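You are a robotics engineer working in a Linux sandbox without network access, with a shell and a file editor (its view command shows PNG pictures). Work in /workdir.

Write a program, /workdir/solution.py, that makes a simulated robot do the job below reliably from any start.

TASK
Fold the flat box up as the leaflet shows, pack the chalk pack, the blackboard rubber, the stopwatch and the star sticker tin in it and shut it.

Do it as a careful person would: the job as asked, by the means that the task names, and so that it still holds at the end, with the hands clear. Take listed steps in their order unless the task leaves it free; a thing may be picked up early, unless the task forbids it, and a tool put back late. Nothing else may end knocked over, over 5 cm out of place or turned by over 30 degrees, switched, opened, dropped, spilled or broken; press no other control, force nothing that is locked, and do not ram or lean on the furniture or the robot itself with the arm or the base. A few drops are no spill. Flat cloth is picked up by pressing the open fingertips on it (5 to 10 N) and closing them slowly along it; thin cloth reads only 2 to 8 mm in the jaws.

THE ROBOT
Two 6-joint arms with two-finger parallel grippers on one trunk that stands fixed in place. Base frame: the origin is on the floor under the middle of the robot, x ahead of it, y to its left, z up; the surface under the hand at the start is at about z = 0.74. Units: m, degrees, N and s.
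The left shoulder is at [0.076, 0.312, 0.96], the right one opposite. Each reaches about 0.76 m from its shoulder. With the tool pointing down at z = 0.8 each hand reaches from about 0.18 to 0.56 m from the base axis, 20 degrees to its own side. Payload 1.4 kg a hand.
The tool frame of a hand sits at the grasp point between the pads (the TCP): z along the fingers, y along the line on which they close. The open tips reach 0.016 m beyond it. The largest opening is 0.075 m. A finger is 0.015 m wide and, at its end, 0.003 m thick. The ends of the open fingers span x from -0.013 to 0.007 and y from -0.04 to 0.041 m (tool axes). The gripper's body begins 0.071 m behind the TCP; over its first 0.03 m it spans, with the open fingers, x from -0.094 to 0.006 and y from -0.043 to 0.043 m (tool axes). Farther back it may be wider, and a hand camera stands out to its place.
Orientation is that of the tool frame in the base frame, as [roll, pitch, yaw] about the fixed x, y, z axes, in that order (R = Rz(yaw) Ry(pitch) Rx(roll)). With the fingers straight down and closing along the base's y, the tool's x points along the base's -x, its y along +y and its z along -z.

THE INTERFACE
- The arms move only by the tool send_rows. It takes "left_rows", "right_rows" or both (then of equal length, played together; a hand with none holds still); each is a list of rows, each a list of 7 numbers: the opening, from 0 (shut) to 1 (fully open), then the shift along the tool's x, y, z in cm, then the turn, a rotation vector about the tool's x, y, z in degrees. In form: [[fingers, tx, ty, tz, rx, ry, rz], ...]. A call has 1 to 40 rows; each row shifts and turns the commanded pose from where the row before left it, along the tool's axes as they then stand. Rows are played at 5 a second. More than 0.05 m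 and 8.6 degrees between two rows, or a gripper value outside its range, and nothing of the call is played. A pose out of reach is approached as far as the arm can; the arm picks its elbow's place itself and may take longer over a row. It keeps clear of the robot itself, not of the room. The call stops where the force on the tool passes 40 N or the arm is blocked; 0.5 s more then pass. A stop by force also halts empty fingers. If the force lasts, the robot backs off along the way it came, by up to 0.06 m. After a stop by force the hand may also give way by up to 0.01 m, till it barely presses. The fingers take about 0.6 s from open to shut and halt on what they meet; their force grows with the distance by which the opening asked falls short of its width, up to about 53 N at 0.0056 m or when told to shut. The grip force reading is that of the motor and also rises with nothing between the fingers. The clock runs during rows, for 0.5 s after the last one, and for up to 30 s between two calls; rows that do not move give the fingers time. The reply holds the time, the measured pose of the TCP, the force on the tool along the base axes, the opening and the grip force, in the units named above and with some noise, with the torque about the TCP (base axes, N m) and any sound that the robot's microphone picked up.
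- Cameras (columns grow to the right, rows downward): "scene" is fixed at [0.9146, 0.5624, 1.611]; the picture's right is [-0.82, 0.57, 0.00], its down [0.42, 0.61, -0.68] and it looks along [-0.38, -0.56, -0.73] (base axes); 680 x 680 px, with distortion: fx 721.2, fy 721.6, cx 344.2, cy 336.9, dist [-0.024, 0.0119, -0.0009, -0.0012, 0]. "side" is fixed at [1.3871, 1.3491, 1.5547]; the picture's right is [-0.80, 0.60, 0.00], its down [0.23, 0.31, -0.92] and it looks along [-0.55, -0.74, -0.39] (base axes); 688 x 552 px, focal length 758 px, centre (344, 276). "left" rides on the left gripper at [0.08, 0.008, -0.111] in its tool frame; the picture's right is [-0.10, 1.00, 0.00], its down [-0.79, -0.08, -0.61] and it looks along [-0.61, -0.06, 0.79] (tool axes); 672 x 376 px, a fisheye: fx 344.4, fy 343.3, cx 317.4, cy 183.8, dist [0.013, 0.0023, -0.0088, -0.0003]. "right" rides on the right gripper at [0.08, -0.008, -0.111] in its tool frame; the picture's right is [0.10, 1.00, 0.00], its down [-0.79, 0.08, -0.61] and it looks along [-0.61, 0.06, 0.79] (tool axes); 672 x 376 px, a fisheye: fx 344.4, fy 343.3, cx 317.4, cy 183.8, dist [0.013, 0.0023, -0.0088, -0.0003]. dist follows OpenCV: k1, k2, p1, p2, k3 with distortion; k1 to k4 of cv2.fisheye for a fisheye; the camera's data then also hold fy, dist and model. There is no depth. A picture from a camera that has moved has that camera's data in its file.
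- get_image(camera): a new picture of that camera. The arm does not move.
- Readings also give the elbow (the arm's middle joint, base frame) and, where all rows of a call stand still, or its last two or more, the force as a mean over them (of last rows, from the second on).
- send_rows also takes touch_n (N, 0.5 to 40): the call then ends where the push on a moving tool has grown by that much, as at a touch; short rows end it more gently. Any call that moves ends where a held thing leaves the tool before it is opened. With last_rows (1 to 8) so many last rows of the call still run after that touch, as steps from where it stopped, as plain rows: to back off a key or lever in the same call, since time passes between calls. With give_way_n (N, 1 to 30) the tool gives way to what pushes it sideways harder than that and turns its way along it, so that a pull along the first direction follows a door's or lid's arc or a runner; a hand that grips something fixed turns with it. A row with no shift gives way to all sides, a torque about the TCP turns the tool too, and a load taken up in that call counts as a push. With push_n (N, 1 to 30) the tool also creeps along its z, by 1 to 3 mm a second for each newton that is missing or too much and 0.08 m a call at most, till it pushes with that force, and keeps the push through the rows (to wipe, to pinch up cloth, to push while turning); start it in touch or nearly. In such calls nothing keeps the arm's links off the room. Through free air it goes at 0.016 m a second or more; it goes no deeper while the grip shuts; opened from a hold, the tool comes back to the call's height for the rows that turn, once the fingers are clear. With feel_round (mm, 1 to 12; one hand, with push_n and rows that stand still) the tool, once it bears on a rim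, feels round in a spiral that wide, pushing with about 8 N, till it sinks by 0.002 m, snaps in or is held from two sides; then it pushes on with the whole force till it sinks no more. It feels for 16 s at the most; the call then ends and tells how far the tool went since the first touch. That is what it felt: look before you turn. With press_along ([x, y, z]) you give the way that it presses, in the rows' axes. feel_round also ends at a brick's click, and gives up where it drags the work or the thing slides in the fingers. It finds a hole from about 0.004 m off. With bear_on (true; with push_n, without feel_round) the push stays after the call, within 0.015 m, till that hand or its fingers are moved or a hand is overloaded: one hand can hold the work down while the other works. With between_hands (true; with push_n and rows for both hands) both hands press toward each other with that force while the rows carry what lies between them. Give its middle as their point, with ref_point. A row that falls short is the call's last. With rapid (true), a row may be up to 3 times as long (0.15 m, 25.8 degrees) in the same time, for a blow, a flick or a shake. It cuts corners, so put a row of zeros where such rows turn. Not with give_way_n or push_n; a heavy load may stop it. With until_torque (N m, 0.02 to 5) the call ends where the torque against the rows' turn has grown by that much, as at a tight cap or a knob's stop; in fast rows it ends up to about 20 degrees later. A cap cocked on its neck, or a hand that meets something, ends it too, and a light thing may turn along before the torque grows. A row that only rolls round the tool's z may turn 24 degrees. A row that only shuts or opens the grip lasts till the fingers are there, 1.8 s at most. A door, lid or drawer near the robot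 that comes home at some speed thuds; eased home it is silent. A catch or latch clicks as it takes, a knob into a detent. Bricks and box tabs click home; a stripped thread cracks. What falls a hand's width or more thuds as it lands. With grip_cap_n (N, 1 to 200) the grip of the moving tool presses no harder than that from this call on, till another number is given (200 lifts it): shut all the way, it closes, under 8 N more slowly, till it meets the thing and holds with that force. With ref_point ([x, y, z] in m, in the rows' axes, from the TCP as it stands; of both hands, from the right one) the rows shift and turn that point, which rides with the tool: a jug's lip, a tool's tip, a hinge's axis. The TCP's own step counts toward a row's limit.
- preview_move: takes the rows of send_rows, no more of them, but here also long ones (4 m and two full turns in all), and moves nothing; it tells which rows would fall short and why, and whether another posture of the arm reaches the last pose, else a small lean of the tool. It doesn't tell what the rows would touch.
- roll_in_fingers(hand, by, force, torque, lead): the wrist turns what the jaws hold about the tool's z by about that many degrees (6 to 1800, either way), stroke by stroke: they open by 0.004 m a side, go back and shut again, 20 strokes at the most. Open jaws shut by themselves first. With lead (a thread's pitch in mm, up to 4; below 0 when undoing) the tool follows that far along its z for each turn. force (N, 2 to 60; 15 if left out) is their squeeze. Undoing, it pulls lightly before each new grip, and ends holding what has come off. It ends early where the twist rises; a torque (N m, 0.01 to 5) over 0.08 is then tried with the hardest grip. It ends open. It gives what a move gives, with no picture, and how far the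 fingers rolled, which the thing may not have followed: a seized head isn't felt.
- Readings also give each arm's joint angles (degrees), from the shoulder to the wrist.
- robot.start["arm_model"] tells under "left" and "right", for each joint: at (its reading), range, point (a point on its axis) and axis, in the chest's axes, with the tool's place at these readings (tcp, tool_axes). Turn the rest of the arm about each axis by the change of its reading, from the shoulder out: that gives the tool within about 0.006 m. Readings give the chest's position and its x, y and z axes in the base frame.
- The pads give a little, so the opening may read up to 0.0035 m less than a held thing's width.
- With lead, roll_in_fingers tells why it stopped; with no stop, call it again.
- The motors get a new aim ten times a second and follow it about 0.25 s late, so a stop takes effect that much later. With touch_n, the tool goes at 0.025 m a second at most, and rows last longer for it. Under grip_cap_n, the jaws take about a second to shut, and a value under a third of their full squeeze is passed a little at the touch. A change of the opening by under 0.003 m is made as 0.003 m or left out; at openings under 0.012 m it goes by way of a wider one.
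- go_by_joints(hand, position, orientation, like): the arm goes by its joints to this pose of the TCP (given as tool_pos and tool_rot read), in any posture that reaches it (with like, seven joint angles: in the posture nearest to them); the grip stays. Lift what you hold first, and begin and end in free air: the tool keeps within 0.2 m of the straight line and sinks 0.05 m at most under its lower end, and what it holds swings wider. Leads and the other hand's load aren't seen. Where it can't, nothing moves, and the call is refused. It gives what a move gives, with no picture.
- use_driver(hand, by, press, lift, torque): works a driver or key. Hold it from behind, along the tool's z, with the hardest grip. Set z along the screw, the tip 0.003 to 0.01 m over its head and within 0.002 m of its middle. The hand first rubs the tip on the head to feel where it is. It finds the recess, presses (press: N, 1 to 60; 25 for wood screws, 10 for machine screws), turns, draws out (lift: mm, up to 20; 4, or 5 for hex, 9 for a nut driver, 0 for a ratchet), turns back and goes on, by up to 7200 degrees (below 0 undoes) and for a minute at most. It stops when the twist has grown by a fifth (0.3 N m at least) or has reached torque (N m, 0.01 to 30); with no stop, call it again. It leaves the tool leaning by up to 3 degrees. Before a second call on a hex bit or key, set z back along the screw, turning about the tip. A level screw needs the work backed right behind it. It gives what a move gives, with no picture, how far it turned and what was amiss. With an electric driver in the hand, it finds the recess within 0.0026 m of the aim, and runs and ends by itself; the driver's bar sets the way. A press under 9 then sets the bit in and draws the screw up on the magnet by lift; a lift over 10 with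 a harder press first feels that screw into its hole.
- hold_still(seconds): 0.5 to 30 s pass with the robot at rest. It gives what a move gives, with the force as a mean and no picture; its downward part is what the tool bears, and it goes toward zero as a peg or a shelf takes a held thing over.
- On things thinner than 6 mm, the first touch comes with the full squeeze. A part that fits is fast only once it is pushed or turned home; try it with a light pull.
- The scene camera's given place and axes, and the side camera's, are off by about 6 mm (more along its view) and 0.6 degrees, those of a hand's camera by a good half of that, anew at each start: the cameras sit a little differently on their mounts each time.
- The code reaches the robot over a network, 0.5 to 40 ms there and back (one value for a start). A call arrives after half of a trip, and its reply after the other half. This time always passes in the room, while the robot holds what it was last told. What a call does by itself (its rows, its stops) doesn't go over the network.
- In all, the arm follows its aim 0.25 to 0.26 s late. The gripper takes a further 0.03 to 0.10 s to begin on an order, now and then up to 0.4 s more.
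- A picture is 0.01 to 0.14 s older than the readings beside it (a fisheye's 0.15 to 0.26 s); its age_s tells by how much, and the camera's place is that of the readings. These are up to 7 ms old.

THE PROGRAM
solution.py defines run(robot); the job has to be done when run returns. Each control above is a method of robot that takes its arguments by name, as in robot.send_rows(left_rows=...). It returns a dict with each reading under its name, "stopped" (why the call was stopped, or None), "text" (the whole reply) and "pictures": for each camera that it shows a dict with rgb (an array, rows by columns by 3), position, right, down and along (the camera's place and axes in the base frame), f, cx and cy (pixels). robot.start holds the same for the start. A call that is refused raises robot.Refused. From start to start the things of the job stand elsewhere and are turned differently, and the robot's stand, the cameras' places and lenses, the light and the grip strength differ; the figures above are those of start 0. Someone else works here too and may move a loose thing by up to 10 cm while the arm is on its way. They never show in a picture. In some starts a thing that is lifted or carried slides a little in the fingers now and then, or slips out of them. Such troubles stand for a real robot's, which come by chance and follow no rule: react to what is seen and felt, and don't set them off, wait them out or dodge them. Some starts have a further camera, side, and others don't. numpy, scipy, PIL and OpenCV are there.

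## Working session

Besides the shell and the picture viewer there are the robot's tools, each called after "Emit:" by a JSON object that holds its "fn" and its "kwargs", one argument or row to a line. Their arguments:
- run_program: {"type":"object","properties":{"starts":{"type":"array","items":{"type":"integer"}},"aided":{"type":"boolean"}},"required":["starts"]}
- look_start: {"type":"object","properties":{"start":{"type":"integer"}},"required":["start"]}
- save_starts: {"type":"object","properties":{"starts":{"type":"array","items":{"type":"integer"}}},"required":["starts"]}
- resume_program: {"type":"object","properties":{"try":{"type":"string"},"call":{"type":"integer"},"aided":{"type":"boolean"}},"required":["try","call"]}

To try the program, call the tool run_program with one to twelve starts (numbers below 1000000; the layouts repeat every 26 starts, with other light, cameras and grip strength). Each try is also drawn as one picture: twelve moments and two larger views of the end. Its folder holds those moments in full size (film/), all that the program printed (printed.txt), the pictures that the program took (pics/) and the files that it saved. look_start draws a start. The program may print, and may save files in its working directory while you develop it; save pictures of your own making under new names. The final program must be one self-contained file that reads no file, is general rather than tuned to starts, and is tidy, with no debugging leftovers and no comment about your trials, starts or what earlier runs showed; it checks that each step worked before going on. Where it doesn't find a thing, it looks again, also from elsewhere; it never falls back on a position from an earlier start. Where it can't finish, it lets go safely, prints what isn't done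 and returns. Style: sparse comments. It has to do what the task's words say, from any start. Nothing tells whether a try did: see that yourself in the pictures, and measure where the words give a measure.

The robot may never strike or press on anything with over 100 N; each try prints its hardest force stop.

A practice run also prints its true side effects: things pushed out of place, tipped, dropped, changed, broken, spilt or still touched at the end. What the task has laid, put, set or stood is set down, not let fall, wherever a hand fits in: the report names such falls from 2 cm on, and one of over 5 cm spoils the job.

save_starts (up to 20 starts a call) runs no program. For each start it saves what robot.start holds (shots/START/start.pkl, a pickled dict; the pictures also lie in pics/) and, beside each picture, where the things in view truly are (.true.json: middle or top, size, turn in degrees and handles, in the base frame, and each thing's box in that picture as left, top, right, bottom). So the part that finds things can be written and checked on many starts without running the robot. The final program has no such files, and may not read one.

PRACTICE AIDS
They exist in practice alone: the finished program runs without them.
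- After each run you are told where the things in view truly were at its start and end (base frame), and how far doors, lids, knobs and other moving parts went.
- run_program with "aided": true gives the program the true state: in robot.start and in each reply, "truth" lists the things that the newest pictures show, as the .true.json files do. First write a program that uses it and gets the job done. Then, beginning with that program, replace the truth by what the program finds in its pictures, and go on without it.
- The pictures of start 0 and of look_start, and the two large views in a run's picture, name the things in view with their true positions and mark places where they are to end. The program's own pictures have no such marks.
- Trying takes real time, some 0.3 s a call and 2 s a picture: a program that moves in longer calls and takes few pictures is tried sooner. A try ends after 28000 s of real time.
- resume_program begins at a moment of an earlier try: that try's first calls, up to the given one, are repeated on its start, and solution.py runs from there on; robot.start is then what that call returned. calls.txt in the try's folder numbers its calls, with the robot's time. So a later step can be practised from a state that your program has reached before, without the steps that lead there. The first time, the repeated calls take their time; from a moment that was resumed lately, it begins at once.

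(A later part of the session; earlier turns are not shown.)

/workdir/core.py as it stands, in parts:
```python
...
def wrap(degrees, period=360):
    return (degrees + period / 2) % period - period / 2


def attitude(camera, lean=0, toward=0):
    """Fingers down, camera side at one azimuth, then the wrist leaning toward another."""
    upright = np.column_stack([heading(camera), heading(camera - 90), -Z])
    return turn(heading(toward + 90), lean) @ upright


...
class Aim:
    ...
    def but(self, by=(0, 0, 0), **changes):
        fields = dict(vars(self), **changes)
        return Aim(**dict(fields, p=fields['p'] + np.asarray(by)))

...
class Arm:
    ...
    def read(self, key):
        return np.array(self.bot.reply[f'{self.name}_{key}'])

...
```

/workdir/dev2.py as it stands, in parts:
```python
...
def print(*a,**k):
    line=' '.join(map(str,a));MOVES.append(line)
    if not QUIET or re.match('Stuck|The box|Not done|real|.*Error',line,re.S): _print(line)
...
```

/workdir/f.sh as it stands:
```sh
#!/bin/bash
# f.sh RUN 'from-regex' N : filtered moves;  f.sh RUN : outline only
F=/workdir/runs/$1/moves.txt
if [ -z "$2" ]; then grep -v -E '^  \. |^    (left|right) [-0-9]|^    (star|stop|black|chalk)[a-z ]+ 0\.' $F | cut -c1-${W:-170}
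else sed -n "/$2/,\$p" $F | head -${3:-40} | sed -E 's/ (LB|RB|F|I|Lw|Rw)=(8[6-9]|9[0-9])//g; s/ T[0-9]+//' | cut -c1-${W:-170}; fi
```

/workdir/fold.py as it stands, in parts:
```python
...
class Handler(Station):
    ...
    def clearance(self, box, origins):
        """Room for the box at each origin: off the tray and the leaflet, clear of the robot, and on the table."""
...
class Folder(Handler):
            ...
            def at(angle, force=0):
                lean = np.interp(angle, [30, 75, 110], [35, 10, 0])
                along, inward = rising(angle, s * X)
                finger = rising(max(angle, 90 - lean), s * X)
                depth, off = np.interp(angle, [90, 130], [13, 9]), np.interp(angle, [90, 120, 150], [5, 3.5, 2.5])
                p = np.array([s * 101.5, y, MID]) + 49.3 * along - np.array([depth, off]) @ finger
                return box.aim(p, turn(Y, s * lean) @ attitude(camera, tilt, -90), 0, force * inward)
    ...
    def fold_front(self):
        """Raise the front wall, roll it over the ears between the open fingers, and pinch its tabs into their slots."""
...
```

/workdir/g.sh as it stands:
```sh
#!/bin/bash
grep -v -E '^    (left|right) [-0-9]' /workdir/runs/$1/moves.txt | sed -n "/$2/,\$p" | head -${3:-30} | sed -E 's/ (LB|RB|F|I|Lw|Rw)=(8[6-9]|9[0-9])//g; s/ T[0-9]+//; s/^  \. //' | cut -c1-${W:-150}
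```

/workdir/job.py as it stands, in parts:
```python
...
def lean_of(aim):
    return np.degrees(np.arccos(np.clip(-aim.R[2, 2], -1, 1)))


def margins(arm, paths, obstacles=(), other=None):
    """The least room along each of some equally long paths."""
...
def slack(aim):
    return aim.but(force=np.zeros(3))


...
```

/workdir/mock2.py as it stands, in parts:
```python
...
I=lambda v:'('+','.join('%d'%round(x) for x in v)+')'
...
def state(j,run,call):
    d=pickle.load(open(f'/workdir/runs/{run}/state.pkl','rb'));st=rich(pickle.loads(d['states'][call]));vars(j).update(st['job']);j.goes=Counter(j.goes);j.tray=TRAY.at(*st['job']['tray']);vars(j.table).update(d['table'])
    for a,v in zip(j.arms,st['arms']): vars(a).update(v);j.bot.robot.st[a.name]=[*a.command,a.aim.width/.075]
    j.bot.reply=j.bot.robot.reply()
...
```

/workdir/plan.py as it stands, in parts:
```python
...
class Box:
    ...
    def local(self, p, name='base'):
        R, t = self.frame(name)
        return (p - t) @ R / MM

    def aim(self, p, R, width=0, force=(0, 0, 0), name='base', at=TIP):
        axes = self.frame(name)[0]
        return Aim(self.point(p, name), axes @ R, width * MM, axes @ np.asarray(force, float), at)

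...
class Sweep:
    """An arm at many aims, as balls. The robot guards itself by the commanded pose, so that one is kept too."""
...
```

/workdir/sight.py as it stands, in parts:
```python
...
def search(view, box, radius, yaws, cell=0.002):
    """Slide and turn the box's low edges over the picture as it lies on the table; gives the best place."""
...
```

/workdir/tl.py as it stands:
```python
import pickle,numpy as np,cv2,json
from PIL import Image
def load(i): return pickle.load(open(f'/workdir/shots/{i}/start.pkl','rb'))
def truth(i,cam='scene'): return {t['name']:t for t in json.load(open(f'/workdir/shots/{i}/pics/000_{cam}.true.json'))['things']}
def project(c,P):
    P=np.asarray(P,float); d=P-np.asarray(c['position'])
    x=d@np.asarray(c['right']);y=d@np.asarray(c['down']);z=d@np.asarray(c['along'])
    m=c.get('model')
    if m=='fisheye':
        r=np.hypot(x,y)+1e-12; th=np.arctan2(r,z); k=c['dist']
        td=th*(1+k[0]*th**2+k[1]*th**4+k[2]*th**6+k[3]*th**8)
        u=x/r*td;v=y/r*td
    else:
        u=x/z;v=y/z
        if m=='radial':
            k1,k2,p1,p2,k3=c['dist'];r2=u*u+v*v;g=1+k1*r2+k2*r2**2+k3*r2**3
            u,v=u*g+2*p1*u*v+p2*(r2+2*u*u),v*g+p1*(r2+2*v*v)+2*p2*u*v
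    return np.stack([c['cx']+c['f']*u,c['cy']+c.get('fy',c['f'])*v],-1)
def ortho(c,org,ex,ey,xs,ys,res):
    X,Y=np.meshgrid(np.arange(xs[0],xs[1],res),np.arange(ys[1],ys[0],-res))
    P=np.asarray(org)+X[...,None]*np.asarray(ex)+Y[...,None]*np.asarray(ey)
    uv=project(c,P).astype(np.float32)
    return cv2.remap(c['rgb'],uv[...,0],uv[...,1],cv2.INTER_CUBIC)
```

View /workdir/runs/090_start59/film/10_885s.png

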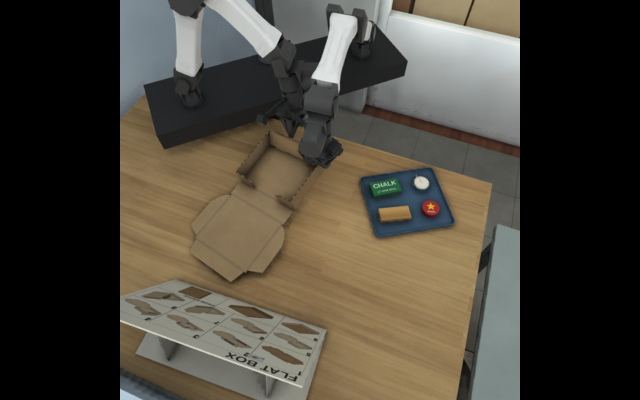

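```bash
cd /workdir && ls runs | tail -32 | tr '\n' ' '; for r in runs/08[5-8]_* runs/090_*; do [ -f $r/moves.txt ] || continue; python - $r <<'E'
import sys,re
t=open(sys.argv[1]+'/moves.txt').read()
for m in re.finditer(r'locking the front wall at.*?(?=\n[a-zS]|\Z)',t,re.S):
    L=[l for l in m.group(0).split('\n') if l.startswith('  . ')]
    seq=''
    for l in L:
        w=re.search(r'\|l \((-?\d+),(-?\d+),(-?\d+)\)\S* F\S+ w(\d+)',l);r=re.search(r'\|r \((-?\d+),(-?\d+),(-?\d+)\)(e\S+)?',l)
        if w and int(w[3])<14 and int(w[2])<-70 and abs(int(w[1])+40)<12:
            seq+=' w%s/z%s'%(w[4],w[3])+('R(%s,%s,%s)'%r.groups()[:3] if r and int(r[2])<-60 and int(r[3])<60 else '')+'C'*l.count('click')+('S' if 'STOP' in l else '')
    print(sys.argv[1][5:],seq[:260])
E
done
```

```text
086_start35 086_start36 086_start37 086_start45 086_start46 086_start48 086_start50 087_start28 087_start29 087_start30 087_start33 087_start34 087_start38 087_start39 087_start44 088_start33 088_start41 088_start42 088_start43 088_start44 088_start47 088_start49 088_start51 089_start33 090_start52 090_start53 090_start57 090_start58 090_start59 090_start61 090_start62 090_start73 086_start26  w32/z1 w10/z3S w13/z3 w8/z3 w12/z3 w8/z3 w8/z3 w8/z3 w8/z3 w8/z3R(84,-83,54) w8/z3R(84,-82,54) w8/z3R(86,-83,53) w12/z2R(86,-83,51)CC w12/z3 w9/z3 w12/z3 w9/z3 w9/z3 w9/z3 w9/z3 w9/z3R(84,-84,53) w9/z3R(84,-84,53) w9/z3R(86,-84,51) w12/z3R(86,-85,51) w9/z3R(8
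086_start31  w32/z0 w12/z2S w12/z2 w9/z2CC
086_start32  w32/z2 w21/z3S w10/z2S w13/z2 w9/z2 w13/z2 w9/z3 w8/z3 w8/z3 w8/z3 w8/z2R(83,-84,55) w8/z2R(84,-84,55) w8/z2R(85,-83,54) w12/z3R(85,-83,52)CC
086_start35  w0/z10 w32/z1 w12/z2S w12/z3 w8/z3 w12/z3 w8/z3 w8/z3 w8/z3 w8/z3 w8/z3R(78,-85,58) w8/z3R(80,-84,59) w8/z3R(82,-84,56) w12/z2R(83,-83,55)CC w12/z2 w9/z2 w12/z2 w8/z2 w8/z2 w8/z2 w8/z2 w8/z2R(78,-84,55) w8/z2R(80,-84,56) w8/z2R(81,-84,53) w12/z2R(82,-86,53) w
086_start37  w0/z11 w32/z2 w10/z3S w13/z3 w8/z3 w13/z3 w8/z3 w8/z3 w8/z3 w8/z3R(83,-81,55) w8/z3R(83,-80,55) w8/z3R(84,-80,54) w12/z3R(84,-79,52)CC
086_start46  w0/z11 w32/z13 w29/z0 w17/z1S w13/z1 w8/z2 w13/z2 w8/z2 w8/z2 w8/z2 w8/z2 w8/z2R(85,-82,55) w8/z2R(85,-81,55) w8/z2R(86,-80,55) w13/z2R(87,-80,53)CC w12/z1 w8/z2 w13/z1 w8/z2 w8/z2 w8/z2 w8/z2 w8/z2R(84,-82,54) w8/z2R(84,-81,54) w8/z2R(85,-80,53) w12/z1R(85,-
086_start48  w0/z13 w32/z2 w12/z4S w12/z3 w8/z4 w13/z3 w9/z3 w9/z4 w9/z3 w9/z4 w9/z4R(82,-83,54) w9/z4R(83,-83,54) w9/z3R(84,-83,53) w13/z3R(84,-83,51)CC w12/z3 w8/z4 w12/z3 w8/z3 w8/z4 w8/z4 w8/z4 w8/z4R(83,-83,52) w8/z3R(83,-83,52) w8/z3R(86,-84,51) w12/z3R(85,-84,51) w
087_start28  w0/z10 w32/z1 w12/z3S w12/z3CC w8/z3 w12/z2 w8/z2 w8/z2 w8/z2 w8/z2R(78,-81,54) w8/z2R(77,-79,54) w8/z2R(79,-78,50) w12/z2R(79,-79,50) w9/z2R(79,-78,50) w9/z2R(82,-77,47) w12/z2R(81,-78,47) w9/z2R(81,-77,47) w9/z2R(83,-76,46) w12/z2R(83,-76,46) w9/z2R(83,-76,
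087_start29  w32/z2 w11/z3S w11/z3 w9/z3 w13/z3 w8/z3 w8/z3 w8/z3 w8/z3 w8/z3R(84,-82,54) w8/z3R(84,-80,54) w8/z3R(85,-79,53) w12/z3R(86,-79,51)CC
087_start30  w0/z11 w32/z2 w12/z3S w12/z3 w9/z3CC
087_start33  w29/z11 w29/z7 w14/z9 w8/z9 w12/z9 w8/z10 w8/z10 w8/z10 w8/z10
087_start34  w0/z12 w32/z2 w12/z3S w12/z2 w8/z2 w13/z2 w8/z3 w8/z3 w8/z3 w8/z3 w8/z3R(83,-81,55) w8/z3R(84,-80,55) w8/z2R(84,-79,55) w12/z3R(85,-79,53)CC
087_start38  w0/z12 w31/z1 w14/z2S w12/z2S w12/z2 w8/z2 w12/z2 w8/z2 w8/z2 w8/z2 w8/z2 w8/z2R(84,-83,55) w8/z2R(84,-83,55) w8/z2R(87,-82,55) w12/z2R(87,-82,53)CC
087_start39  w0/z12 w32/z4 w12/z5S w12/z4 w9/z3 w12/z3 w9/z3 w8/z3 w8/z3 w8/z3R(83,-82,55) w8/z3R(83,-81,56) w8/z3R(84,-82,54) w12/z3R(85,-81,53)CC
087_start44  w0/z9 w32/z2 w16/z4S w12/z3 w8/z3 w13/z3 w8/z3 w8/z3 w8/z3 w8/z3 w8/z3R(83,-81,53) w8/z3R(83,-81,53) w8/z3R(85,-80,52) w12/z3R(85,-80,50)CC
088_start41  w32/z10 w29/z1 w14/z1S w13/z2 w9/z2 w13/z1 w8/z2 w8/z2 w8/z2 w8/z2 w8/z1 w8/z2 w8/z2 w12/z2 w8/z2 w8/z2 w12/z2 w8/z2 w8/z2 w12/z2 w8/z2 w8/z2 w12/z4 w12/z3 w8/z3 w12/z3 w8/z3 w8/z3 w8/z3 w8/z3 w8/z3R(83,-84,54) w8/z3R(84,-85,55) w8/z3R(86,-85,53) w12/z3R(86,-
088_start42  w0/z11 w32/z5 w12/z6 w8/z5 w12/z3 w8/z3 w8/z4 w8/z4 w8/z4 w8/z4R(84,-83,54) w8/z4R(84,-83,54) w8/z3R(86,-82,53) w12/z3R(86,-83,52)CC
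088_start43  w32/z1 w15/z3S w11/z3S w11/z2 w8/z3 w13/z2 w8/z3 w8/z3 w8/z3 w8/z3 w8/z3R(83,-84,53) w8/z3R(83,-84,54) w8/z3R(85,-84,53) w12/z2R(85,-83,51)CC
088_start44  w0/z11 w32/z6 w11/z7S w11/z7 w8/z7 w12/z3 w8/z3 w8/z3 w8/z3 w8/z3 w8/z3R(81,-83,53) w8/z3R(82,-83,52) w8/z3R(84,-83,49) w12/z3R(83,-82,48)CC
088_start49  w0/z11 w32/z1 w12/z3S w12/z3 w8/z3CC
088_start51  w32/z1 w12/z3S w12/z2 w8/z2 w12/z2 w8/z3 w8/z3 w8/z3 w8/z3R(83,-82,54) w8/z3R(84,-81,54) w8/z3R(85,-81,54) w12/z2R(85,-81,52)CC
090_start52  w32/z7 w13/z9 w8/z9 w12/z8 w8/z8 w8/z8 w8/z8 w8/z8 w8/z8 w8/z8R(84,-84,55) w8/z8R(85,-84,55) w8/z8R(86,-84,54) w12/z6R(86,-83,53) w8/z6R(86,-84,53) w8/z6R(89,-84,51) w12/z5R(88,-83,50)CC
090_start53  w0/z11 w32/z4 w10/z6S w13/z0 w8/z0 w12/z0 w8/z0 w8/z1 w8/z1 w8/z1 w8/z1 w8/z0R(86,-82,54) w8/z1R(86,-82,54) w8/z0R(88,-81,53) w12/z0R(88,-80,52)CC
090_start57  w0/z12 w34/z1 w12/z1S w12/z1 w9/z1CC
090_start58  w32/z2 w12/z3S w12/z3 w8/z3 w12/z3 w8/z3 w8/z3 w8/z3 w8/z3 w8/z3R(84,-83,55) w8/z3R(84,-82,55) w8/z3R(86,-82,54) w12/z2R(86,-81,52)CC
090_start59  w0/z11 w32/z5 w12/z7S w12/z3 w8/z3 w12/z1 w8/z2 w8/z2 w8/z2 w8/z2 w8/z2 w8/z2 w8/z2R(44,-105,52) w8/z2R(61,-102,33) w8/z2R(79,-100,18) w12/z1R(79,-100,18) w8/z2R(79,-100,18) w8/z2R(95,-98,8) w12/z1R(95,-97,8) w8/z2R(96,-97,8) w8/z2R(104,-97,3) w14/z1R(104,-97
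090_start62  w0/z10 w32/z7 w14/z8 w8/z8 w14/z7 w9/z8 w8/z8 w8/z8 w8/z8 w8/z8R(83,-80,54) w8/z8R(83,-80,54) w8/z8R(84,-79,53) w12/z5R(84,-79,53) w8/z5R(84,-79,53) w8/z5R(87,-77,49) w12/z3R(87,-77,48)CC
090_start73  w0/z11 w31/z4 w12/z2S w12/z2CC w8/z2 w13/z2 w8/z2 w8/z2 w8/z2 w8/z2 w8/z2 w8/z2R(84,-82,53) w8/z2R(84,-82,53) w8/z2R(85,-82,52) w12/z2R(85,-82,51) w8/z2R(85,-82,50) w8/z2R(88,-80,48) w12/z2R(88,-80,48) w8/z2R(88,-80,48) w8/z2R(90,-80,45) w12/z2R(90,-79,45) w8
```

```bash
cd /workdir && export OMP_NUM_THREADS=1 OPENBLAS_NUM_THREADS=1 && sed -n '70,200p' mock2.py; cat t6.py; cat tr.py | head -20
```

```text
                for r in step(): s.last=r;yield r
            s.bot.robot.least=.008 if 'lock' in what else .0025;s.out+=' |'+''.join(x[0] for x in what.split()[-3:] if x not in('the','in','up'));s.last=-9;o=s.box
            try: Base.achieve(s,what,step2,*a,**k)
            finally: s.out+=(' B%.0f%s'%min(BENDS) if BENDS and min(BENDS)[0]<19 else '');BENDS.clear();s.out+=(f' {1000*s.last:.0f}' if s.last>-9 else '')+(I([*s.box.origin[:2]*1000,s.box.yaw]) if np.linalg.norm(o.origin-s.box.origin)>.001 else '')
    j=J(Mock(n));j.box,j.tray,j.table=layout(n);j.right.wall=-.49 if n==18 else -.75;j.go({a:parking(a)[1] for a in j.arms});Thing.found=lambda s,*a:(s,1);T={}
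    for c in('side','left','right','scene'):
        with suppress(Exception): T.update(truth(n,c))
    j.tray0=j.tray;j.items={k:t.at([*T[k]['centre'][:2],.744],T[k]['yaw']+90*(k=='stopwatch')) for k,t in ITEMS.items()};return j
WALLS={**dict.fromkeys(FRONT+('left side','right side','left back ear','right back ear'),90)}
def walled(j): j.box=Box([.383,-.155,.74],-132).folded(WALLS)
def lidded(j): j.box=Box([.35,-.1,.74],-84).folded({**WALLS,'back':41,'lid':18,'left wing':72,'right wing':76,'tuck':103})
def rich(x):
    if isinstance(x,tuple) and x and isinstance(x[0],str):
        return Box(*x[1:]) if x[0]=='Box' else Aim(**x[1]) if x[0]=='Aim' else {'tray':TRAY,**ITEMS}[x[1]].at(*x[2:]) if x[0]=='Thing' else x
    if isinstance(x,dict): return {k:rich(v) for k,v in x.items()}
    if isinstance(x,list): return [rich(v) for v in x]
    return x
def state(j,run,call):
    d=pickle.load(open(f'/workdir/runs/{run}/state.pkl','rb'));st=rich(pickle.loads(d['states'][call]));vars(j).update(st['job']);j.goes=Counter(j.goes);j.tray=TRAY.at(*st['job']['tray']);vars(j.table).update(d['table'])
    for a,v in zip(j.arms,st['arms']): vars(a).update(v);j.bot.robot.st[a.name]=[*a.command,a.aim.width/.075]
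    j.bot.reply=j.bot.robot.reply()
def one(n):
    t0=time.time();j=make(n)
    try: exec(sys.argv[1],dict(globals(),j=j,n=n))
    except (GiveUp,Again) as e: j.out+=f' GIVEUP {e}'
    except Exception: j.out+=traceback.format_exc()[-400:]
    return f'{n}:{j.out} [{j.bot.robot.n}c {j.evals}e {time.time()-t0:.0f}s]'
if __name__=='__main__':
    with Pool(2) as p:
        for r in p.imap(one,[int(a) for a in sys.argv[2:]] or range(26)): print(r,flush=True)
wt=j.wall_top
def wt2(p):
    w,r=wt(p);a=w[-1];j.out+=f"\n top {I(j.box.local(a.p))} cam{I([np.degrees(np.arctan2(*(j.box.R.T@a.R[:,0])[1::-1]))])} lean{lean_of(a):.0f} room {1000*r:.0f} pinchcam {I(j.box.R.T@p.R[:,0])}";return w,r
j.wall_top=wt2;j.bot.robot.least=.008
[0 for _ in j.fold_front()]
import sys,glob,json,pickle
exec(''.join(open(f'/workdir/{f}.py').read() for f in('core','plan','sight')))
run=sys.argv[1];d=pickle.load(open(f'runs/{run}/state.pkl','rb'));ims=[]
for f in sorted(glob.glob(f'runs/{run}/pics/*_scene.png'),key=lambda f:int(f.split('/')[-1].split('_')[0])):
    n=int(f.split('/')[-1].split('_')[0])
    if not eval(sys.argv[2]): continue
    p=json.load(open(f[:-3]+'json'));p['rgb']=cv2.imread(f)[...,::-1];v=View(p);v.pose=d['scene']
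    t,s=TRAY.at((.55,.1,.74),0).found([v],.3);t2,s2=t.at(t.origin,t.yaw+90).found([v],.05,20)
    print(n,(t.origin[:2]*1000).round(),t.yaw,round(s,2),'flip',round(s2,2))
```

```bash
cd /workdir && export OMP_NUM_THREADS=1 OPENBLAS_NUM_THREADS=1 && cat > t7.py <<'E'
state(j,'090_start59',488)
import builtins
wt=j.wall_top
def wt2(p):
    choices = list(product((50, 65, 82), (90, 270), (0, 15, -15, 30, -30, 45, -45), (0, 12, 24)))
    tops = [j.box.aim((x, -83, 53), attitude(camera + skew, lean, 0), 0, -28 * Z) for x, camera, skew, lean in choices]
    ways = [[slack(top).but(j.box.R @ [0.025, 0, 0.04]), slack(top).but(0.02 * Z), top] for top in tops]
    room = margins(j.right, ways, [], Sweep(j.left, [p]));own=margins(j.right, ways, [])
    print('pinchcam',I(j.box.R.T@p.R[:,0]))
    for x in (50,65,82):
        k=[i for i in np.argsort(-room) if choices[i][0]==x][:3]
        print('  ',[(choices[i],round(1000*room[i]),round(1000*own[i])) for i in k])
    return wt(p)
j.wall_top=wt2;j.bot.robot.least=.008
[0 for _ in j.fold_front()]
E
python mock2.py "$(cat t7.py)" 7 | cut -c1-200
```

```text
7: [93c 0e 2s]
pinchcam (1,0,0)
   [((50, 90, 0, 12), -3, 7), ((50, 90, -15, 12), -10, 27), ((50, 90, 15, 12), -11, -11)]
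   [((65, 90, 0, 12), -7, -6), ((65, 90, 30, 0), -8, -8), ((65, 90, 15, 0), -9, 4)]
   [((82, 90, -45, 24), -2, -2), ((82, 90, -15, 12), -6, 1), ((82, 90, -30, 12), -8, 18)]
pinchcam (-1,0,0)
   [((50, 90, 0, 24), -26, -16), ((50, 90, 15, 24), -29, -29), ((50, 90, 30, 24), -30, -30)]
   [((65, 90, -15, 24), -23, -11), ((65, 90, 0, 24), -27, -27), ((65, 270, -15, 24), -27, -10)]
   [((82, 270, -15, 24), -18, -18), ((82, 270, 0, 24), -21, -12), ((82, 90, -30, 24), -22, -8)]
pinchcam (1,0,0)
   [((50, 90, 0, 12), -1, 5), ((50, 90, -15, 24), -7, -1), ((50, 90, -15, 12), -11, 25)]
   [((65, 90, -30, 24), -6, 4), ((65, 90, 0, 12), -7, -7), ((65, 90, -15, 12), -7, 13)]
   [((82, 90, -15, 12), -2, -1), ((82, 90, -45, 24), -3, -3), ((82, 90, -30, 12), -5, 16)]
```

```bash
cd /workdir; export OMP_NUM_THREADS=1 OPENBLAS_NUM_THREADS=1; cat > t8.py <<'E'
state(j,'090_start59',488)
b0=j.box
def pin(x,cam=0): return j.box.aim((x,-84,6),attitude(cam),8)
choices = list(product((74,84), (90, 270), range(-45,46,15), (0, 8,16, 24,32),(0,-30,30)))
for px in(-40,-52):
  for yaw in(-152,-143,-135):
    out=''
    for o in((.381,-.126),(.39,-.135),(.37,-.11),(.405,-.11),(.40,-.15)):
        j.box=b0.at((*o,.74),yaw)
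        tops = [j.box.aim((x, -83, 53), attitude(camera + skew, lean, tw), 0, -28 * Z) for x, camera, skew, lean,tw in choices]
        ways = [[slack(top).but(j.box.R @ [0.025, 0, 0.04]), slack(top).but(0.02 * Z), top] for top in tops]
        room = margins(j.right, ways, [], Sweep(j.left, [pin(px)]));i=room.argmax()
        out+=f' {1000*room[i]:.0f}{choices[i]}c{1000*j.clearance(j.box,j.box.origin[None])[0]:.0f}'.replace(', ',',')
    print(px,yaw,out)
E
python mock2.py "$(cat t8.py)" 7 | cut -c1-200
```

```text
7: [5c 0e 2s]
-40 -152  3(74,90,-45,24,-30)c20 7(84,90,-45,24,-30)c7 -1(84,90,-30,16,-30)c36 13(84,90,-30,24,-30)c14 9(84,90,-30,24,-30)c-10
-40 -143  -3(74,90,-45,24,-30)c20 -1(74,90,-45,24,-30)c7 -5(84,270,15,24,30)c21 5(84,90,-45,24,-30)c11 3(84,90,-45,24,-30)c-9
-40 -135  1(84,270,0,24,30)c22 2(84,270,0,24,30)c11 -2(84,270,0,24,30)c11 5(84,270,0,32,30)c15 6(84,270,15,32,30)c-6
-52 -152  8(84,90,-30,16,-30)c20 9(74,90,-30,24,-30)c7 5(84,90,-45,16,-30)c36 15(84,90,-30,24,-30)c14 14(84,90,-45,24,-30)c-10
-52 -143  2(84,270,-15,16,30)c20 5(84,270,-15,16,30)c7 2(84,270,30,24,30)c21 11(84,90,-45,24,-30)c11 6(84,270,15,24,30)c-9
-52 -135  5(84,270,15,24,30)c22 6(84,270,15,24,30)c11 4(84,270,-15,16,30)c11 11(84,270,0,24,30)c15 9(84,270,0,24,30)c-6
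```

```bash
cd /workdir && export OMP_NUM_THREADS=1 OPENBLAS_NUM_THREADS=1; for r in 090_start58 090_start53 090_start52 090_start62 088_start41 088_start44 088_start42; do n=$(./f.sh $r | sed -n '/starting the front/,/back wall/p' | grep look | grep -v -E ' I=|Ls=' | tail -1 | grep -o '#[0-9]*' | tr -d '#'); cat > t9.py <<E
state(j,'$r',$n)
wt=j.wall_top;last=[]
def wt2(p):
    w,r=wt(p);a=w[-1];last[:]=[f" $r box{I([*j.box.origin[:2]*1000,wrap(j.box.yaw)])} top {I(j.box.local(a.p))} cam{I([np.degrees(np.arctan2(*(j.box.R.T@a.R[:,0])[1::-1]))])} lean{lean_of(a):.0f} room {1000*r:.0f} own {1000*margins(j.right,[w])[0]:.0f} pinchcam {I(j.box.R.T@p.R[:,0])}"];return w,r
j.wall_top=wt2;j.bot.robot.least=.008
[0 for _ in j.fold_front()];j.out+=last[0]
E
python mock2.py "$(cat t9.py)" 7 | cut -c1-200; done
```

```text
7: 090_start58 box(386,-126,-143) top (82,-83,53) cam(-90) lean12 room 5 own 5 pinchcam (1,0,0) [91c 0e 1s]
7: 090_start53 box(383,-117,-150) top (82,-83,53) cam(-105) lean12 room 0 own 4 pinchcam (1,0,0) [91c 0e 2s]
7: 090_start52 box(383,-132,-144) top (82,-83,53) cam(-119) lean12 room 0 own 0 pinchcam (1,0,0) [91c 0e 1s]
7: 090_start62 box(380,-120,-151) top (82,-83,53) cam(-90) lean12 room 1 own 1 pinchcam (1,0,0) [89c 0e 1s]
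7: 088_start41 box(385,-87,-155) top (82,-83,53) cam(75) lean12 room 6 own 6 pinchcam (1,0,0) [91c 0e 1s]
7: 088_start44 box(387,-121,-140) top (82,-83,53) cam(-105) lean12 room 4 own 8 pinchcam (1,0,0) [91c 0e 1s]
7: 088_start42 box(372,-122,-143) top (82,-83,53) cam(-90) lean12 room -2 own 7 pinchcam (1,0,0) [91c 0e 2s]
```

```bash
cd /workdir && ./f.sh 090_start53 | tail -14; W=170 ./g.sh 090_start53 'shutting the lid' 200 | tail -42
```

```text
  look v3 s0.83 (353,-96,-113) #1034 t1428 d(6,-1)-1
packing the blackboard rubber at (353,-96,247)
    blackboard rubber 10 19
  look v3 s0.80 (352,-96,-113) #1070 t1460 d(5,0)-1
packing the chalk pack at (352,-96,247)
    chalk pack 12 19
  look v3 s0.82 (352,-96,-113) #1106 t1494 d(6,0)-1
shutting the lid at (352,-96,247)
  look v3 s0.81 (344,-94,-112) #1125 t1509 d(5,0)-1
  look v3 s0.77 (347,-122,-107) #1144 t1525 d(7,-1)-0 F=93/90
  look v4 s0.66 (243,-65,-130) #1214 t1627 d(58,-58)+28 B=35/9 lid=25/40 tk=108/82 Lw=70/68 Rw=79/76
Stuck at: the box is out of sight. Not done: shutting it.
    tray 38 54 -206 40
real s 2626 cpu 270 ss lb:dd rs:c rfe:c! lfe:! bw:c t:c ct:! lw:cc sst:c sl:cccs
#1200 d(-15,-117)-24 B=49 lid=41 tk=104 Lw=68 Rw=76 |r (72,-20,115) F(0,0,-2) w52
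#1207 d(-15,-117)-24 B=49 lid=41 tk=104 Lw=68 Rw=76 |l (-383,-97,200) F(-1,5,1) w0
#1209 d(-15,-117)-24 B=29 lid=33 tk=104 Lw=68 Rw=76 |r (139,56,201) F(-1,-2,-3) w52
#1212 d(58,-59)+28 B=9 lid=40 tk=82 Lw=68 Rw=76 |r (-22,158,149) F(3,0,1) w75
  look v4 s0.66 (243,-65,-130) #1214 t1627 d(58,-58)+28 B=35/9 lid=25/40 tk=108/82 Lw=70/68 Rw=79/76
#1216 d(47,-59)+35 B=50 lid=46 tk=88 |r (-71,-55,203) F(4,2,-3) w75
#1218 d(47,-59)+34 lid=32 tk=88 |r (215,304,202) F(-1,2,2) w75
#1220 d(47,-59)+35 B=23 lid=32 |l (-94,-84,70) F(0,0,2) w36
#1227 d(47,-59)+34 B=23 lid=32 tk=88 |l (-437,-247,200) F(0,1,-3) w36
#1229 d(47,-59)+34 B=23 lid=32 tk=88 |r (217,304,202) F(0,2,1) w75
#1232 d(47,-59)+34 B=23 lid=32 tk=88 |r (-70,-58,204) F(1,1,1) w75
#1234 d(47,-59)+34 B=18 lid=29 tk=88 |r (-42,98,154) F(0,-1,1) w75
#1238 d(47,-59)+34 B=18 lid=29 tk=88 |l (-115,-36,163) F(-1,2,-1) w75
#1242 d(47,-59)+34 B=18 lid=29 tk=88 |l (-335,-125,200) F(3,-3,-2) w75
#1244 d(47,-59)+35 B=18 lid=29 tk=88 |r (75,15,193) F(0,1,-1) w75
#1248 d(47,-59)+34 B=18 lid=29 tk=88 |r (-14,93,201) F(1,-1,-1) w75
#1250 d(47,-59)+34 B=18 lid=29 tk=88 |r (81,225,204) F(-5,3,2) w75
#1252 d(47,-59)+34 B=18 lid=29 tk=88 |l (-106,29,172) F(0,-1,2) w75
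#1256 d(47,-59)+34 B=18 lid=29 tk=88 |l (-336,-124,201) F(3,-2,-4) w75
#1258 d(47,-59)+34 B=18 lid=29 tk=88 |r (-16,92,199) F(4,0,-1) w75
#1260 d(47,-59)+34 B=18 lid=29 tk=88 |r (47,63,182) F(-4,0,1) w75
Stuck at: the box is out of sight. Not done: shutting it.
#1264 d(47,-59)+34 B=18 lid=29 tk=88 |l (-336,-124,202) F(1,0,-2) w75
#1266 d(47,-59)+34 B=18 lid=29 tk=88 |r (-15,92,200) F(-1,0,0) w75
#1268 d(47,-59)+34 B=18 lid=29 tk=88 |r (76,224,204) F(1,0,0) w75
    tray 38 54 -206 40
#1271 d(47,-59)+34 B=18 lid=29 tk=88 |l (-454,-57,55)e(5,1,-3) F(5,-4,1) w26
#1276 d(47,-59)+34 B=18 lid=29 tk=88 |l (-458,-58,20)e(4,1,-4) F(3,-2,1) w26
#1278 d(47,-59)+34 B=18 lid=29 tk=88 |l (-456,-60,-1)e(7,-1,-5) F(-2,3,5) w26
#1280 d(47,-59)+34 B=18 lid=29 tk=88 |l (-459,-61,0)e(4,-2,-4) F(-3,3,3) w3
#1282 d(47,-59)+34 B=18 lid=29 tk=88 |l (-440,-49,0)e(-3,-6,-4) F(-9,7,1) w3
#1284 d(47,-59)+34 B=18 lid=29 tk=88 |l (-383,-12,0)e(1,-5,-4) F(2,-6,0) w3
#1286 d(47,-59)+34 B=18 lid=29 tk=88 |l (-332,24,0)e(-1,-8,-4) F(0,-5,2) w3
#1288 d(47,-59)+34 B=18 lid=29 tk=88 |l (-273,70,0)e(3,-5,-4) F(3,-10,0) w3
#1290 d(48,-55)+33 B=18 lid=29 tk=88 |l (-246,96,1)e(3,-2,-3) F(-1,-2,0) w3
#1292 d(48,-55)+33 B=18 lid=29 tk=88 |l (-246,98,2) F(0,-10,-2) w3
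#1294 d(48,-55)+32 B=18 lid=29 tk=88 |l (-246,98,48) F(-3,8,-2) w24
#1296 d(48,-55)+32 B=18 lid=29 tk=88 |l (-336,-125,198) F(-2,5,3) w24
#1298 d(48,-55)+32 B=18 lid=29 tk=88 |r (78,224,204) F(0,1,0) w75
#1301 d(48,-55)+32 B=18 lid=29 tk=88 |l (-438,-250,201) F(-2,2,0) w24
#1303 d(48,-55)+32 B=18 lid=29 tk=88 |r (215,303,202) F(0,-2,-1) w75
real s 2626 cpu 270 ss lb:dd rs:c rfe:c! lfe:! bw:c t:c ct:! lw:cc sst:c sl:cccs
```

```bash
cd /workdir && W=150 ./g.sh 090_start53 'shutting the lid' 46 | sed -E 's/ (Lw|Rw)=[0-9]+//g' | tail -30
```

```text
#1148 d(7,-1)-1 |r (98,262,109) F(3,-12,-2) w60
#1152 d(7,3)+0 |l (29,-95,23) F(-4,-6,4) w0 |r (68,275,45)e(0,-1,-11) F(-1,0,0) w60
#1154 d(7,3)+0 lid=54 tk=104 |r (69,48,130) F(3,7,5) w60
#1155 d(7,3)+0 lid=52 tk=104 |r (69,39,127) F(2,4,4) w60
#1157 d(7,3)+0 lid=51 tk=104 |r (69,58,134) F(1,-5,-1) w60
#1159 d(7,3)+0 lid=51 tk=104 |l (19,-107,57) F(1,3,-3) w0 |r (69,58,134) F(1,-3,1) w60
#1161 d(7,3)+0 B=70 lid=51 tk=104 |l (-219,-87,204) F(2,1,-2) w0 |r (68,58,134) F(1,-3,0) w60
#1163 d(7,3)+0 B=70 lid=51 tk=104 |l (-147,32,157) F(-2,-9,-1) w0 |r (69,58,134) F(0,-4,0) w60
#1165 d(7,3)+0 B=69 lid=52 tk=104 |l (-108,37,142) F(-3,-6,-2) w0 |r (69,58,135) F(0,3,1) w52
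#1167 d(11,1)-1 B=70 lid=52 tk=104 |l (-97,33,143) F(-6,-3,-1) w0 |r (68,54,133) F(4,3,0) w43
#1169 d(13,-8)-3 B=71 lid=53 tk=104 |l (-94,26,141) F(-1,8,2) w0 |r (69,38,130) F(3,5,3) w43
#1171 d(13,-19)-3 B=72 lid=53 tk=104 |l (-94,14,136) F(-2,5,2) w0 |r (67,27,127) F(4,3,2) w44
#1173 d(13,-26)-3 B=72 lid=53 tk=104 |l (-96,3,127) F(-2,5,1) w0 |r (63,22,124) F(3,4,6) w44
#1175 d(14,-27)-3 B=73 lid=53 tk=104 |l (-97,0,122) F(-2,6,2) w0 |r (62,21,118) F(3,5,8) w49
#1177 d(14,-38)-5 B=74 lid=52 tk=104 |l (-95,-5,116) F(-1,5,1) w0 |r (57,16,107) F(8,2,7) w50
#1179 d(7,-47)-5 B=64 lid=60 tk=104 |l (-96,-17,102) F(-3,3,1) w0 |r (54,18,99) F(4,2,11) w50
#1181 d(7,-48)-5 LB=102 B=65 lid=60 tk=104 |l (-99,-21,96) F(-1,0,1) w0 |r (53,23,95) F(1,1,1) w49 STOP 1 (right hand): the held thing left the
#1183 d(7,-49)-6 LB=104 B=66 lid=60 tk=104 |l (-96,-23,94) F(-6,1,3) w0 |r (54,18,93) F(5,5,6) w50
#1185 d(7,-49)-6 LB=108 B=66 lid=60 tk=104 |l (-96,-24,91) F(-6,2,8) w0 |r (53,19,92) F(8,2,18) w50
#1187 d(7,-49)-6 LB=114 B=66 lid=60 tk=104 |l (-97,-25,90) F(-6,2,7) w0 |r (54,20,85)e(-14,40,31) F(12,3,24) w50
#1189 d(2,-81)-15 B=68 lid=57 tk=104 |l (-158,-26,99) F(2,3,-2) w0 |r (72,-12,77) F(0,2,-1) w52
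#1191 d(-3,-99)-20 B=62 lid=45 tk=104 |r (75,-18,69) F(2,1,2) w52
#1193 d(-9,-109)-22 B=49 lid=45 tk=104 |r (78,-18,56) F(2,1,3) w52
#1195 d(-11,-113)-24 B=48 lid=46 tk=104 |r (86,-25,41)e(18,-5,-19) F(1,1,3) w52
#1197 d(-12,-114)-24 B=50 lid=46 tk=104 |r (100,-34,20)e(32,-14,-29) F(0,1,3) w52
#1198 d(-12,-114)-24 B=51 lid=46 tk=104 |r (100,-34,20)e(32,-14,-29) F(0,2,3) w52
#1200 d(-15,-117)-24 B=49 lid=41 tk=104 |r (72,-20,115) F(0,0,-2) w52
#1207 d(-15,-117)-24 B=49 lid=41 tk=104 |l (-383,-97,200) F(-1,5,1) w0
#1209 d(-15,-117)-24 B=29 lid=33 tk=104 |r (139,56,201) F(-1,-2,-3) w52
#1212 d(58,-59)+28 B=9 lid=40 tk=82 |r (-22,158,149) F(3,0,1) w75
```

```bash
cd /workdir && ./f.sh 090_start53 | sed -n '4,52p' | cut -c1-120; grep -E '#(1152|1154|1155|1157|1161|1171|1177) ' runs/090_start53/moves.txt | cut -c1-100
```

```text
    right hand : row 1 (row 1:  meet the other arm [('(54,65,57,30,84,-12)', 62, 6)] ['(6,-2,114,47,88,3)', '(54,65,58,2
lifting the blank at (280,-236,207)
  look v3 s0.88 (342,-173,-142) #175 t227 d(7,2)-1
  look v3 s0.90 (373,-146,-134) #198 t245 d(6,1)-1
  look v3 s0.92 (373,-143,-133) #209 t260 d(8,3)-1
  look v3 s0.91 (382,-133,-134) #235 t292 d(8,4)-1 Ls=22/24 Rs=46/46
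folding up the right side at (382,-133,226)
  look v2 s0.86 (383,-148,-129) #252 t312 d(7,2)-1
  look v3 s0.85 (382,-147,-128) #288 t376 d(6,3)-1 Rs=92/92 RF=-32/-33 RB=-30/-33
folding up the left side at (382,-147,232)
  look v3 s0.85 (384,-147,-128) #299 t391 d(7,2)-1
  look v3 s0.76 (380,-149,-128) #333 t448 d(7,2)-1 Ls=94/96 LF=-44/-44 LB=-45/-44
folding in the right front ear at (380,-149,232)
  look v2 s0.82 (383,-123,-151) #350 t473 d(6,5)-1
  look v3 s0.82 (383,-125,-151) #377 t507 d(4,3)-1 RF=55/55
  look v3 s0.84 (384,-126,-151) #405 t565 d(5,2)-1 RF=84/83
folding in the left front ear at (384,-126,209)
  look v3 s0.82 (383,-124,-151) #416 t579 d(5,4)-1
  look v3 s0.83 (383,-124,-151) #441 t603 d(5,4)-1 LF=53/55
  look v3 s0.83 (384,-124,-150) #469 t661 d(5,4)-1 LF=82/83
folding in the right back ear at (384,-124,210)
  look v3 s0.80 (387,-123,-150) #499 t724 d(5,4)-1 RB=92/91
folding in the left back ear at (387,-123,210)
  look v3 s0.79 (384,-123,-150) #527 t784 d(5,5)-1 LB=91/90
starting the front wall at (384,-123,210)
  look v3 s0.84 (386,-122,-150) #557 t819 d(7,5)-1 F=21/21
locking the front wall at (386,-122,210)
    left hand : row 8, 9 (row 8:  meet the other arm [('(41,51,68,59,88,74)', 57, -12)] ['(41,52,70,56,88,74)', '(37,6,1
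  look v3 s0.73 (381,-120,-150) #640 t883 d(5,5)-1 Ls=89/90 Rs=90/90 LF=81/90 RF=77/90 F=91/89 I=74/90
folding up the back wall at (381,-120,210)
  look v3 s0.80 (388,-118,-124) #659 t911 d(6,1)-1
  look v3 s0.82 (384,-118,-125) #689 t948 d(7,1)-1 B=43/0? lid=6/7
folding in the right wing at (384,-118,235)
  look v3 s0.85 (385,-117,-125) #702 t963 d(9,2)-1
  look v5 s0.85 (387,-119,-125) #745 t1035 d(8,2)-1 B=43/41 lid=6/7 Rw=77/76
folding in the tuck at (387,-119,235)
  look v3 s0.83 (371,-91,-157) #764 t1059 d(5,5)-1
  look v3 s0.79 (369,-91,-156) #794 t1114 d(3,6)-1 B=36/41? lid=5/7 tk=82/81
creasing the tuck at (369,-91,204)
  look v3 s0.81 (371,-90,-156) #835 t1176 d(4,4)-1 B=22/20 lid=29/31 tk=80/79
  look v3 s0.82 (371,-90,-156) #871 t1237 d(4,5)-1 B=23/20? lid=30/32 tk=106/104
folding in the left wing at (371,-90,204)
  look v3 s0.72 (364,-81,-82) #890 t1258 d(6,-4)-1
  look v3 s0.78 (354,-96,-82) #909 t1274 d(6,-2)-1
  look v3 s0.77 (350,-98,-82) #943 t1335 d(5,-2)-0 B=19/18? lid=25/25 Lw=68/68
packing the star sticker tin at (350,-98,278)
  look v3 s0.79 (352,-95,-113) #962 t1358 d(6,0)-1
    star sticker tin 16 28
  look v3 s0.77 (352,-96,-113) #998 t1393 d(6,1)-1
  . #1152 d(7,3)+0 F=90 Rw=76 T81 |l (29,-95,23) F(-4,-6,4) w0 |r (68,275,45)e(0,-1,-11) F(-1,0,0) w
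  . #1154 d(7,3)+0 F=90 lid=54 tk=104 T81 |r (69,48,130) F(3,7,5) w60
  . #1155 d(7,3)+0 F=90 lid=52 tk=104 T81 |r (69,39,127) F(2,4,4) w60
  . #1157 d(7,3)+0 F=90 lid=51 tk=104 T81 |r (69,58,134) F(1,-5,-1) w60
  . #1161 d(7,3)+0 B=70 lid=51 tk=104 Lw=66 |l (-219,-87,204) F(2,1,-2) w0 |r (68,58,134) F(1,-3,0) 
  . #1171 d(13,-19)-3 B=72 lid=53 tk=104 Lw=77 Rw=110 |l (-94,14,136) F(-2,5,2) w0 |r (67,27,127) F(
  . #1177 d(14,-38)-5 B=74 lid=52 tk=104 Lw=78 Rw=124 |l (-95,-5,116) F(-1,5,1) w0 |r (57,16,107) F(
```

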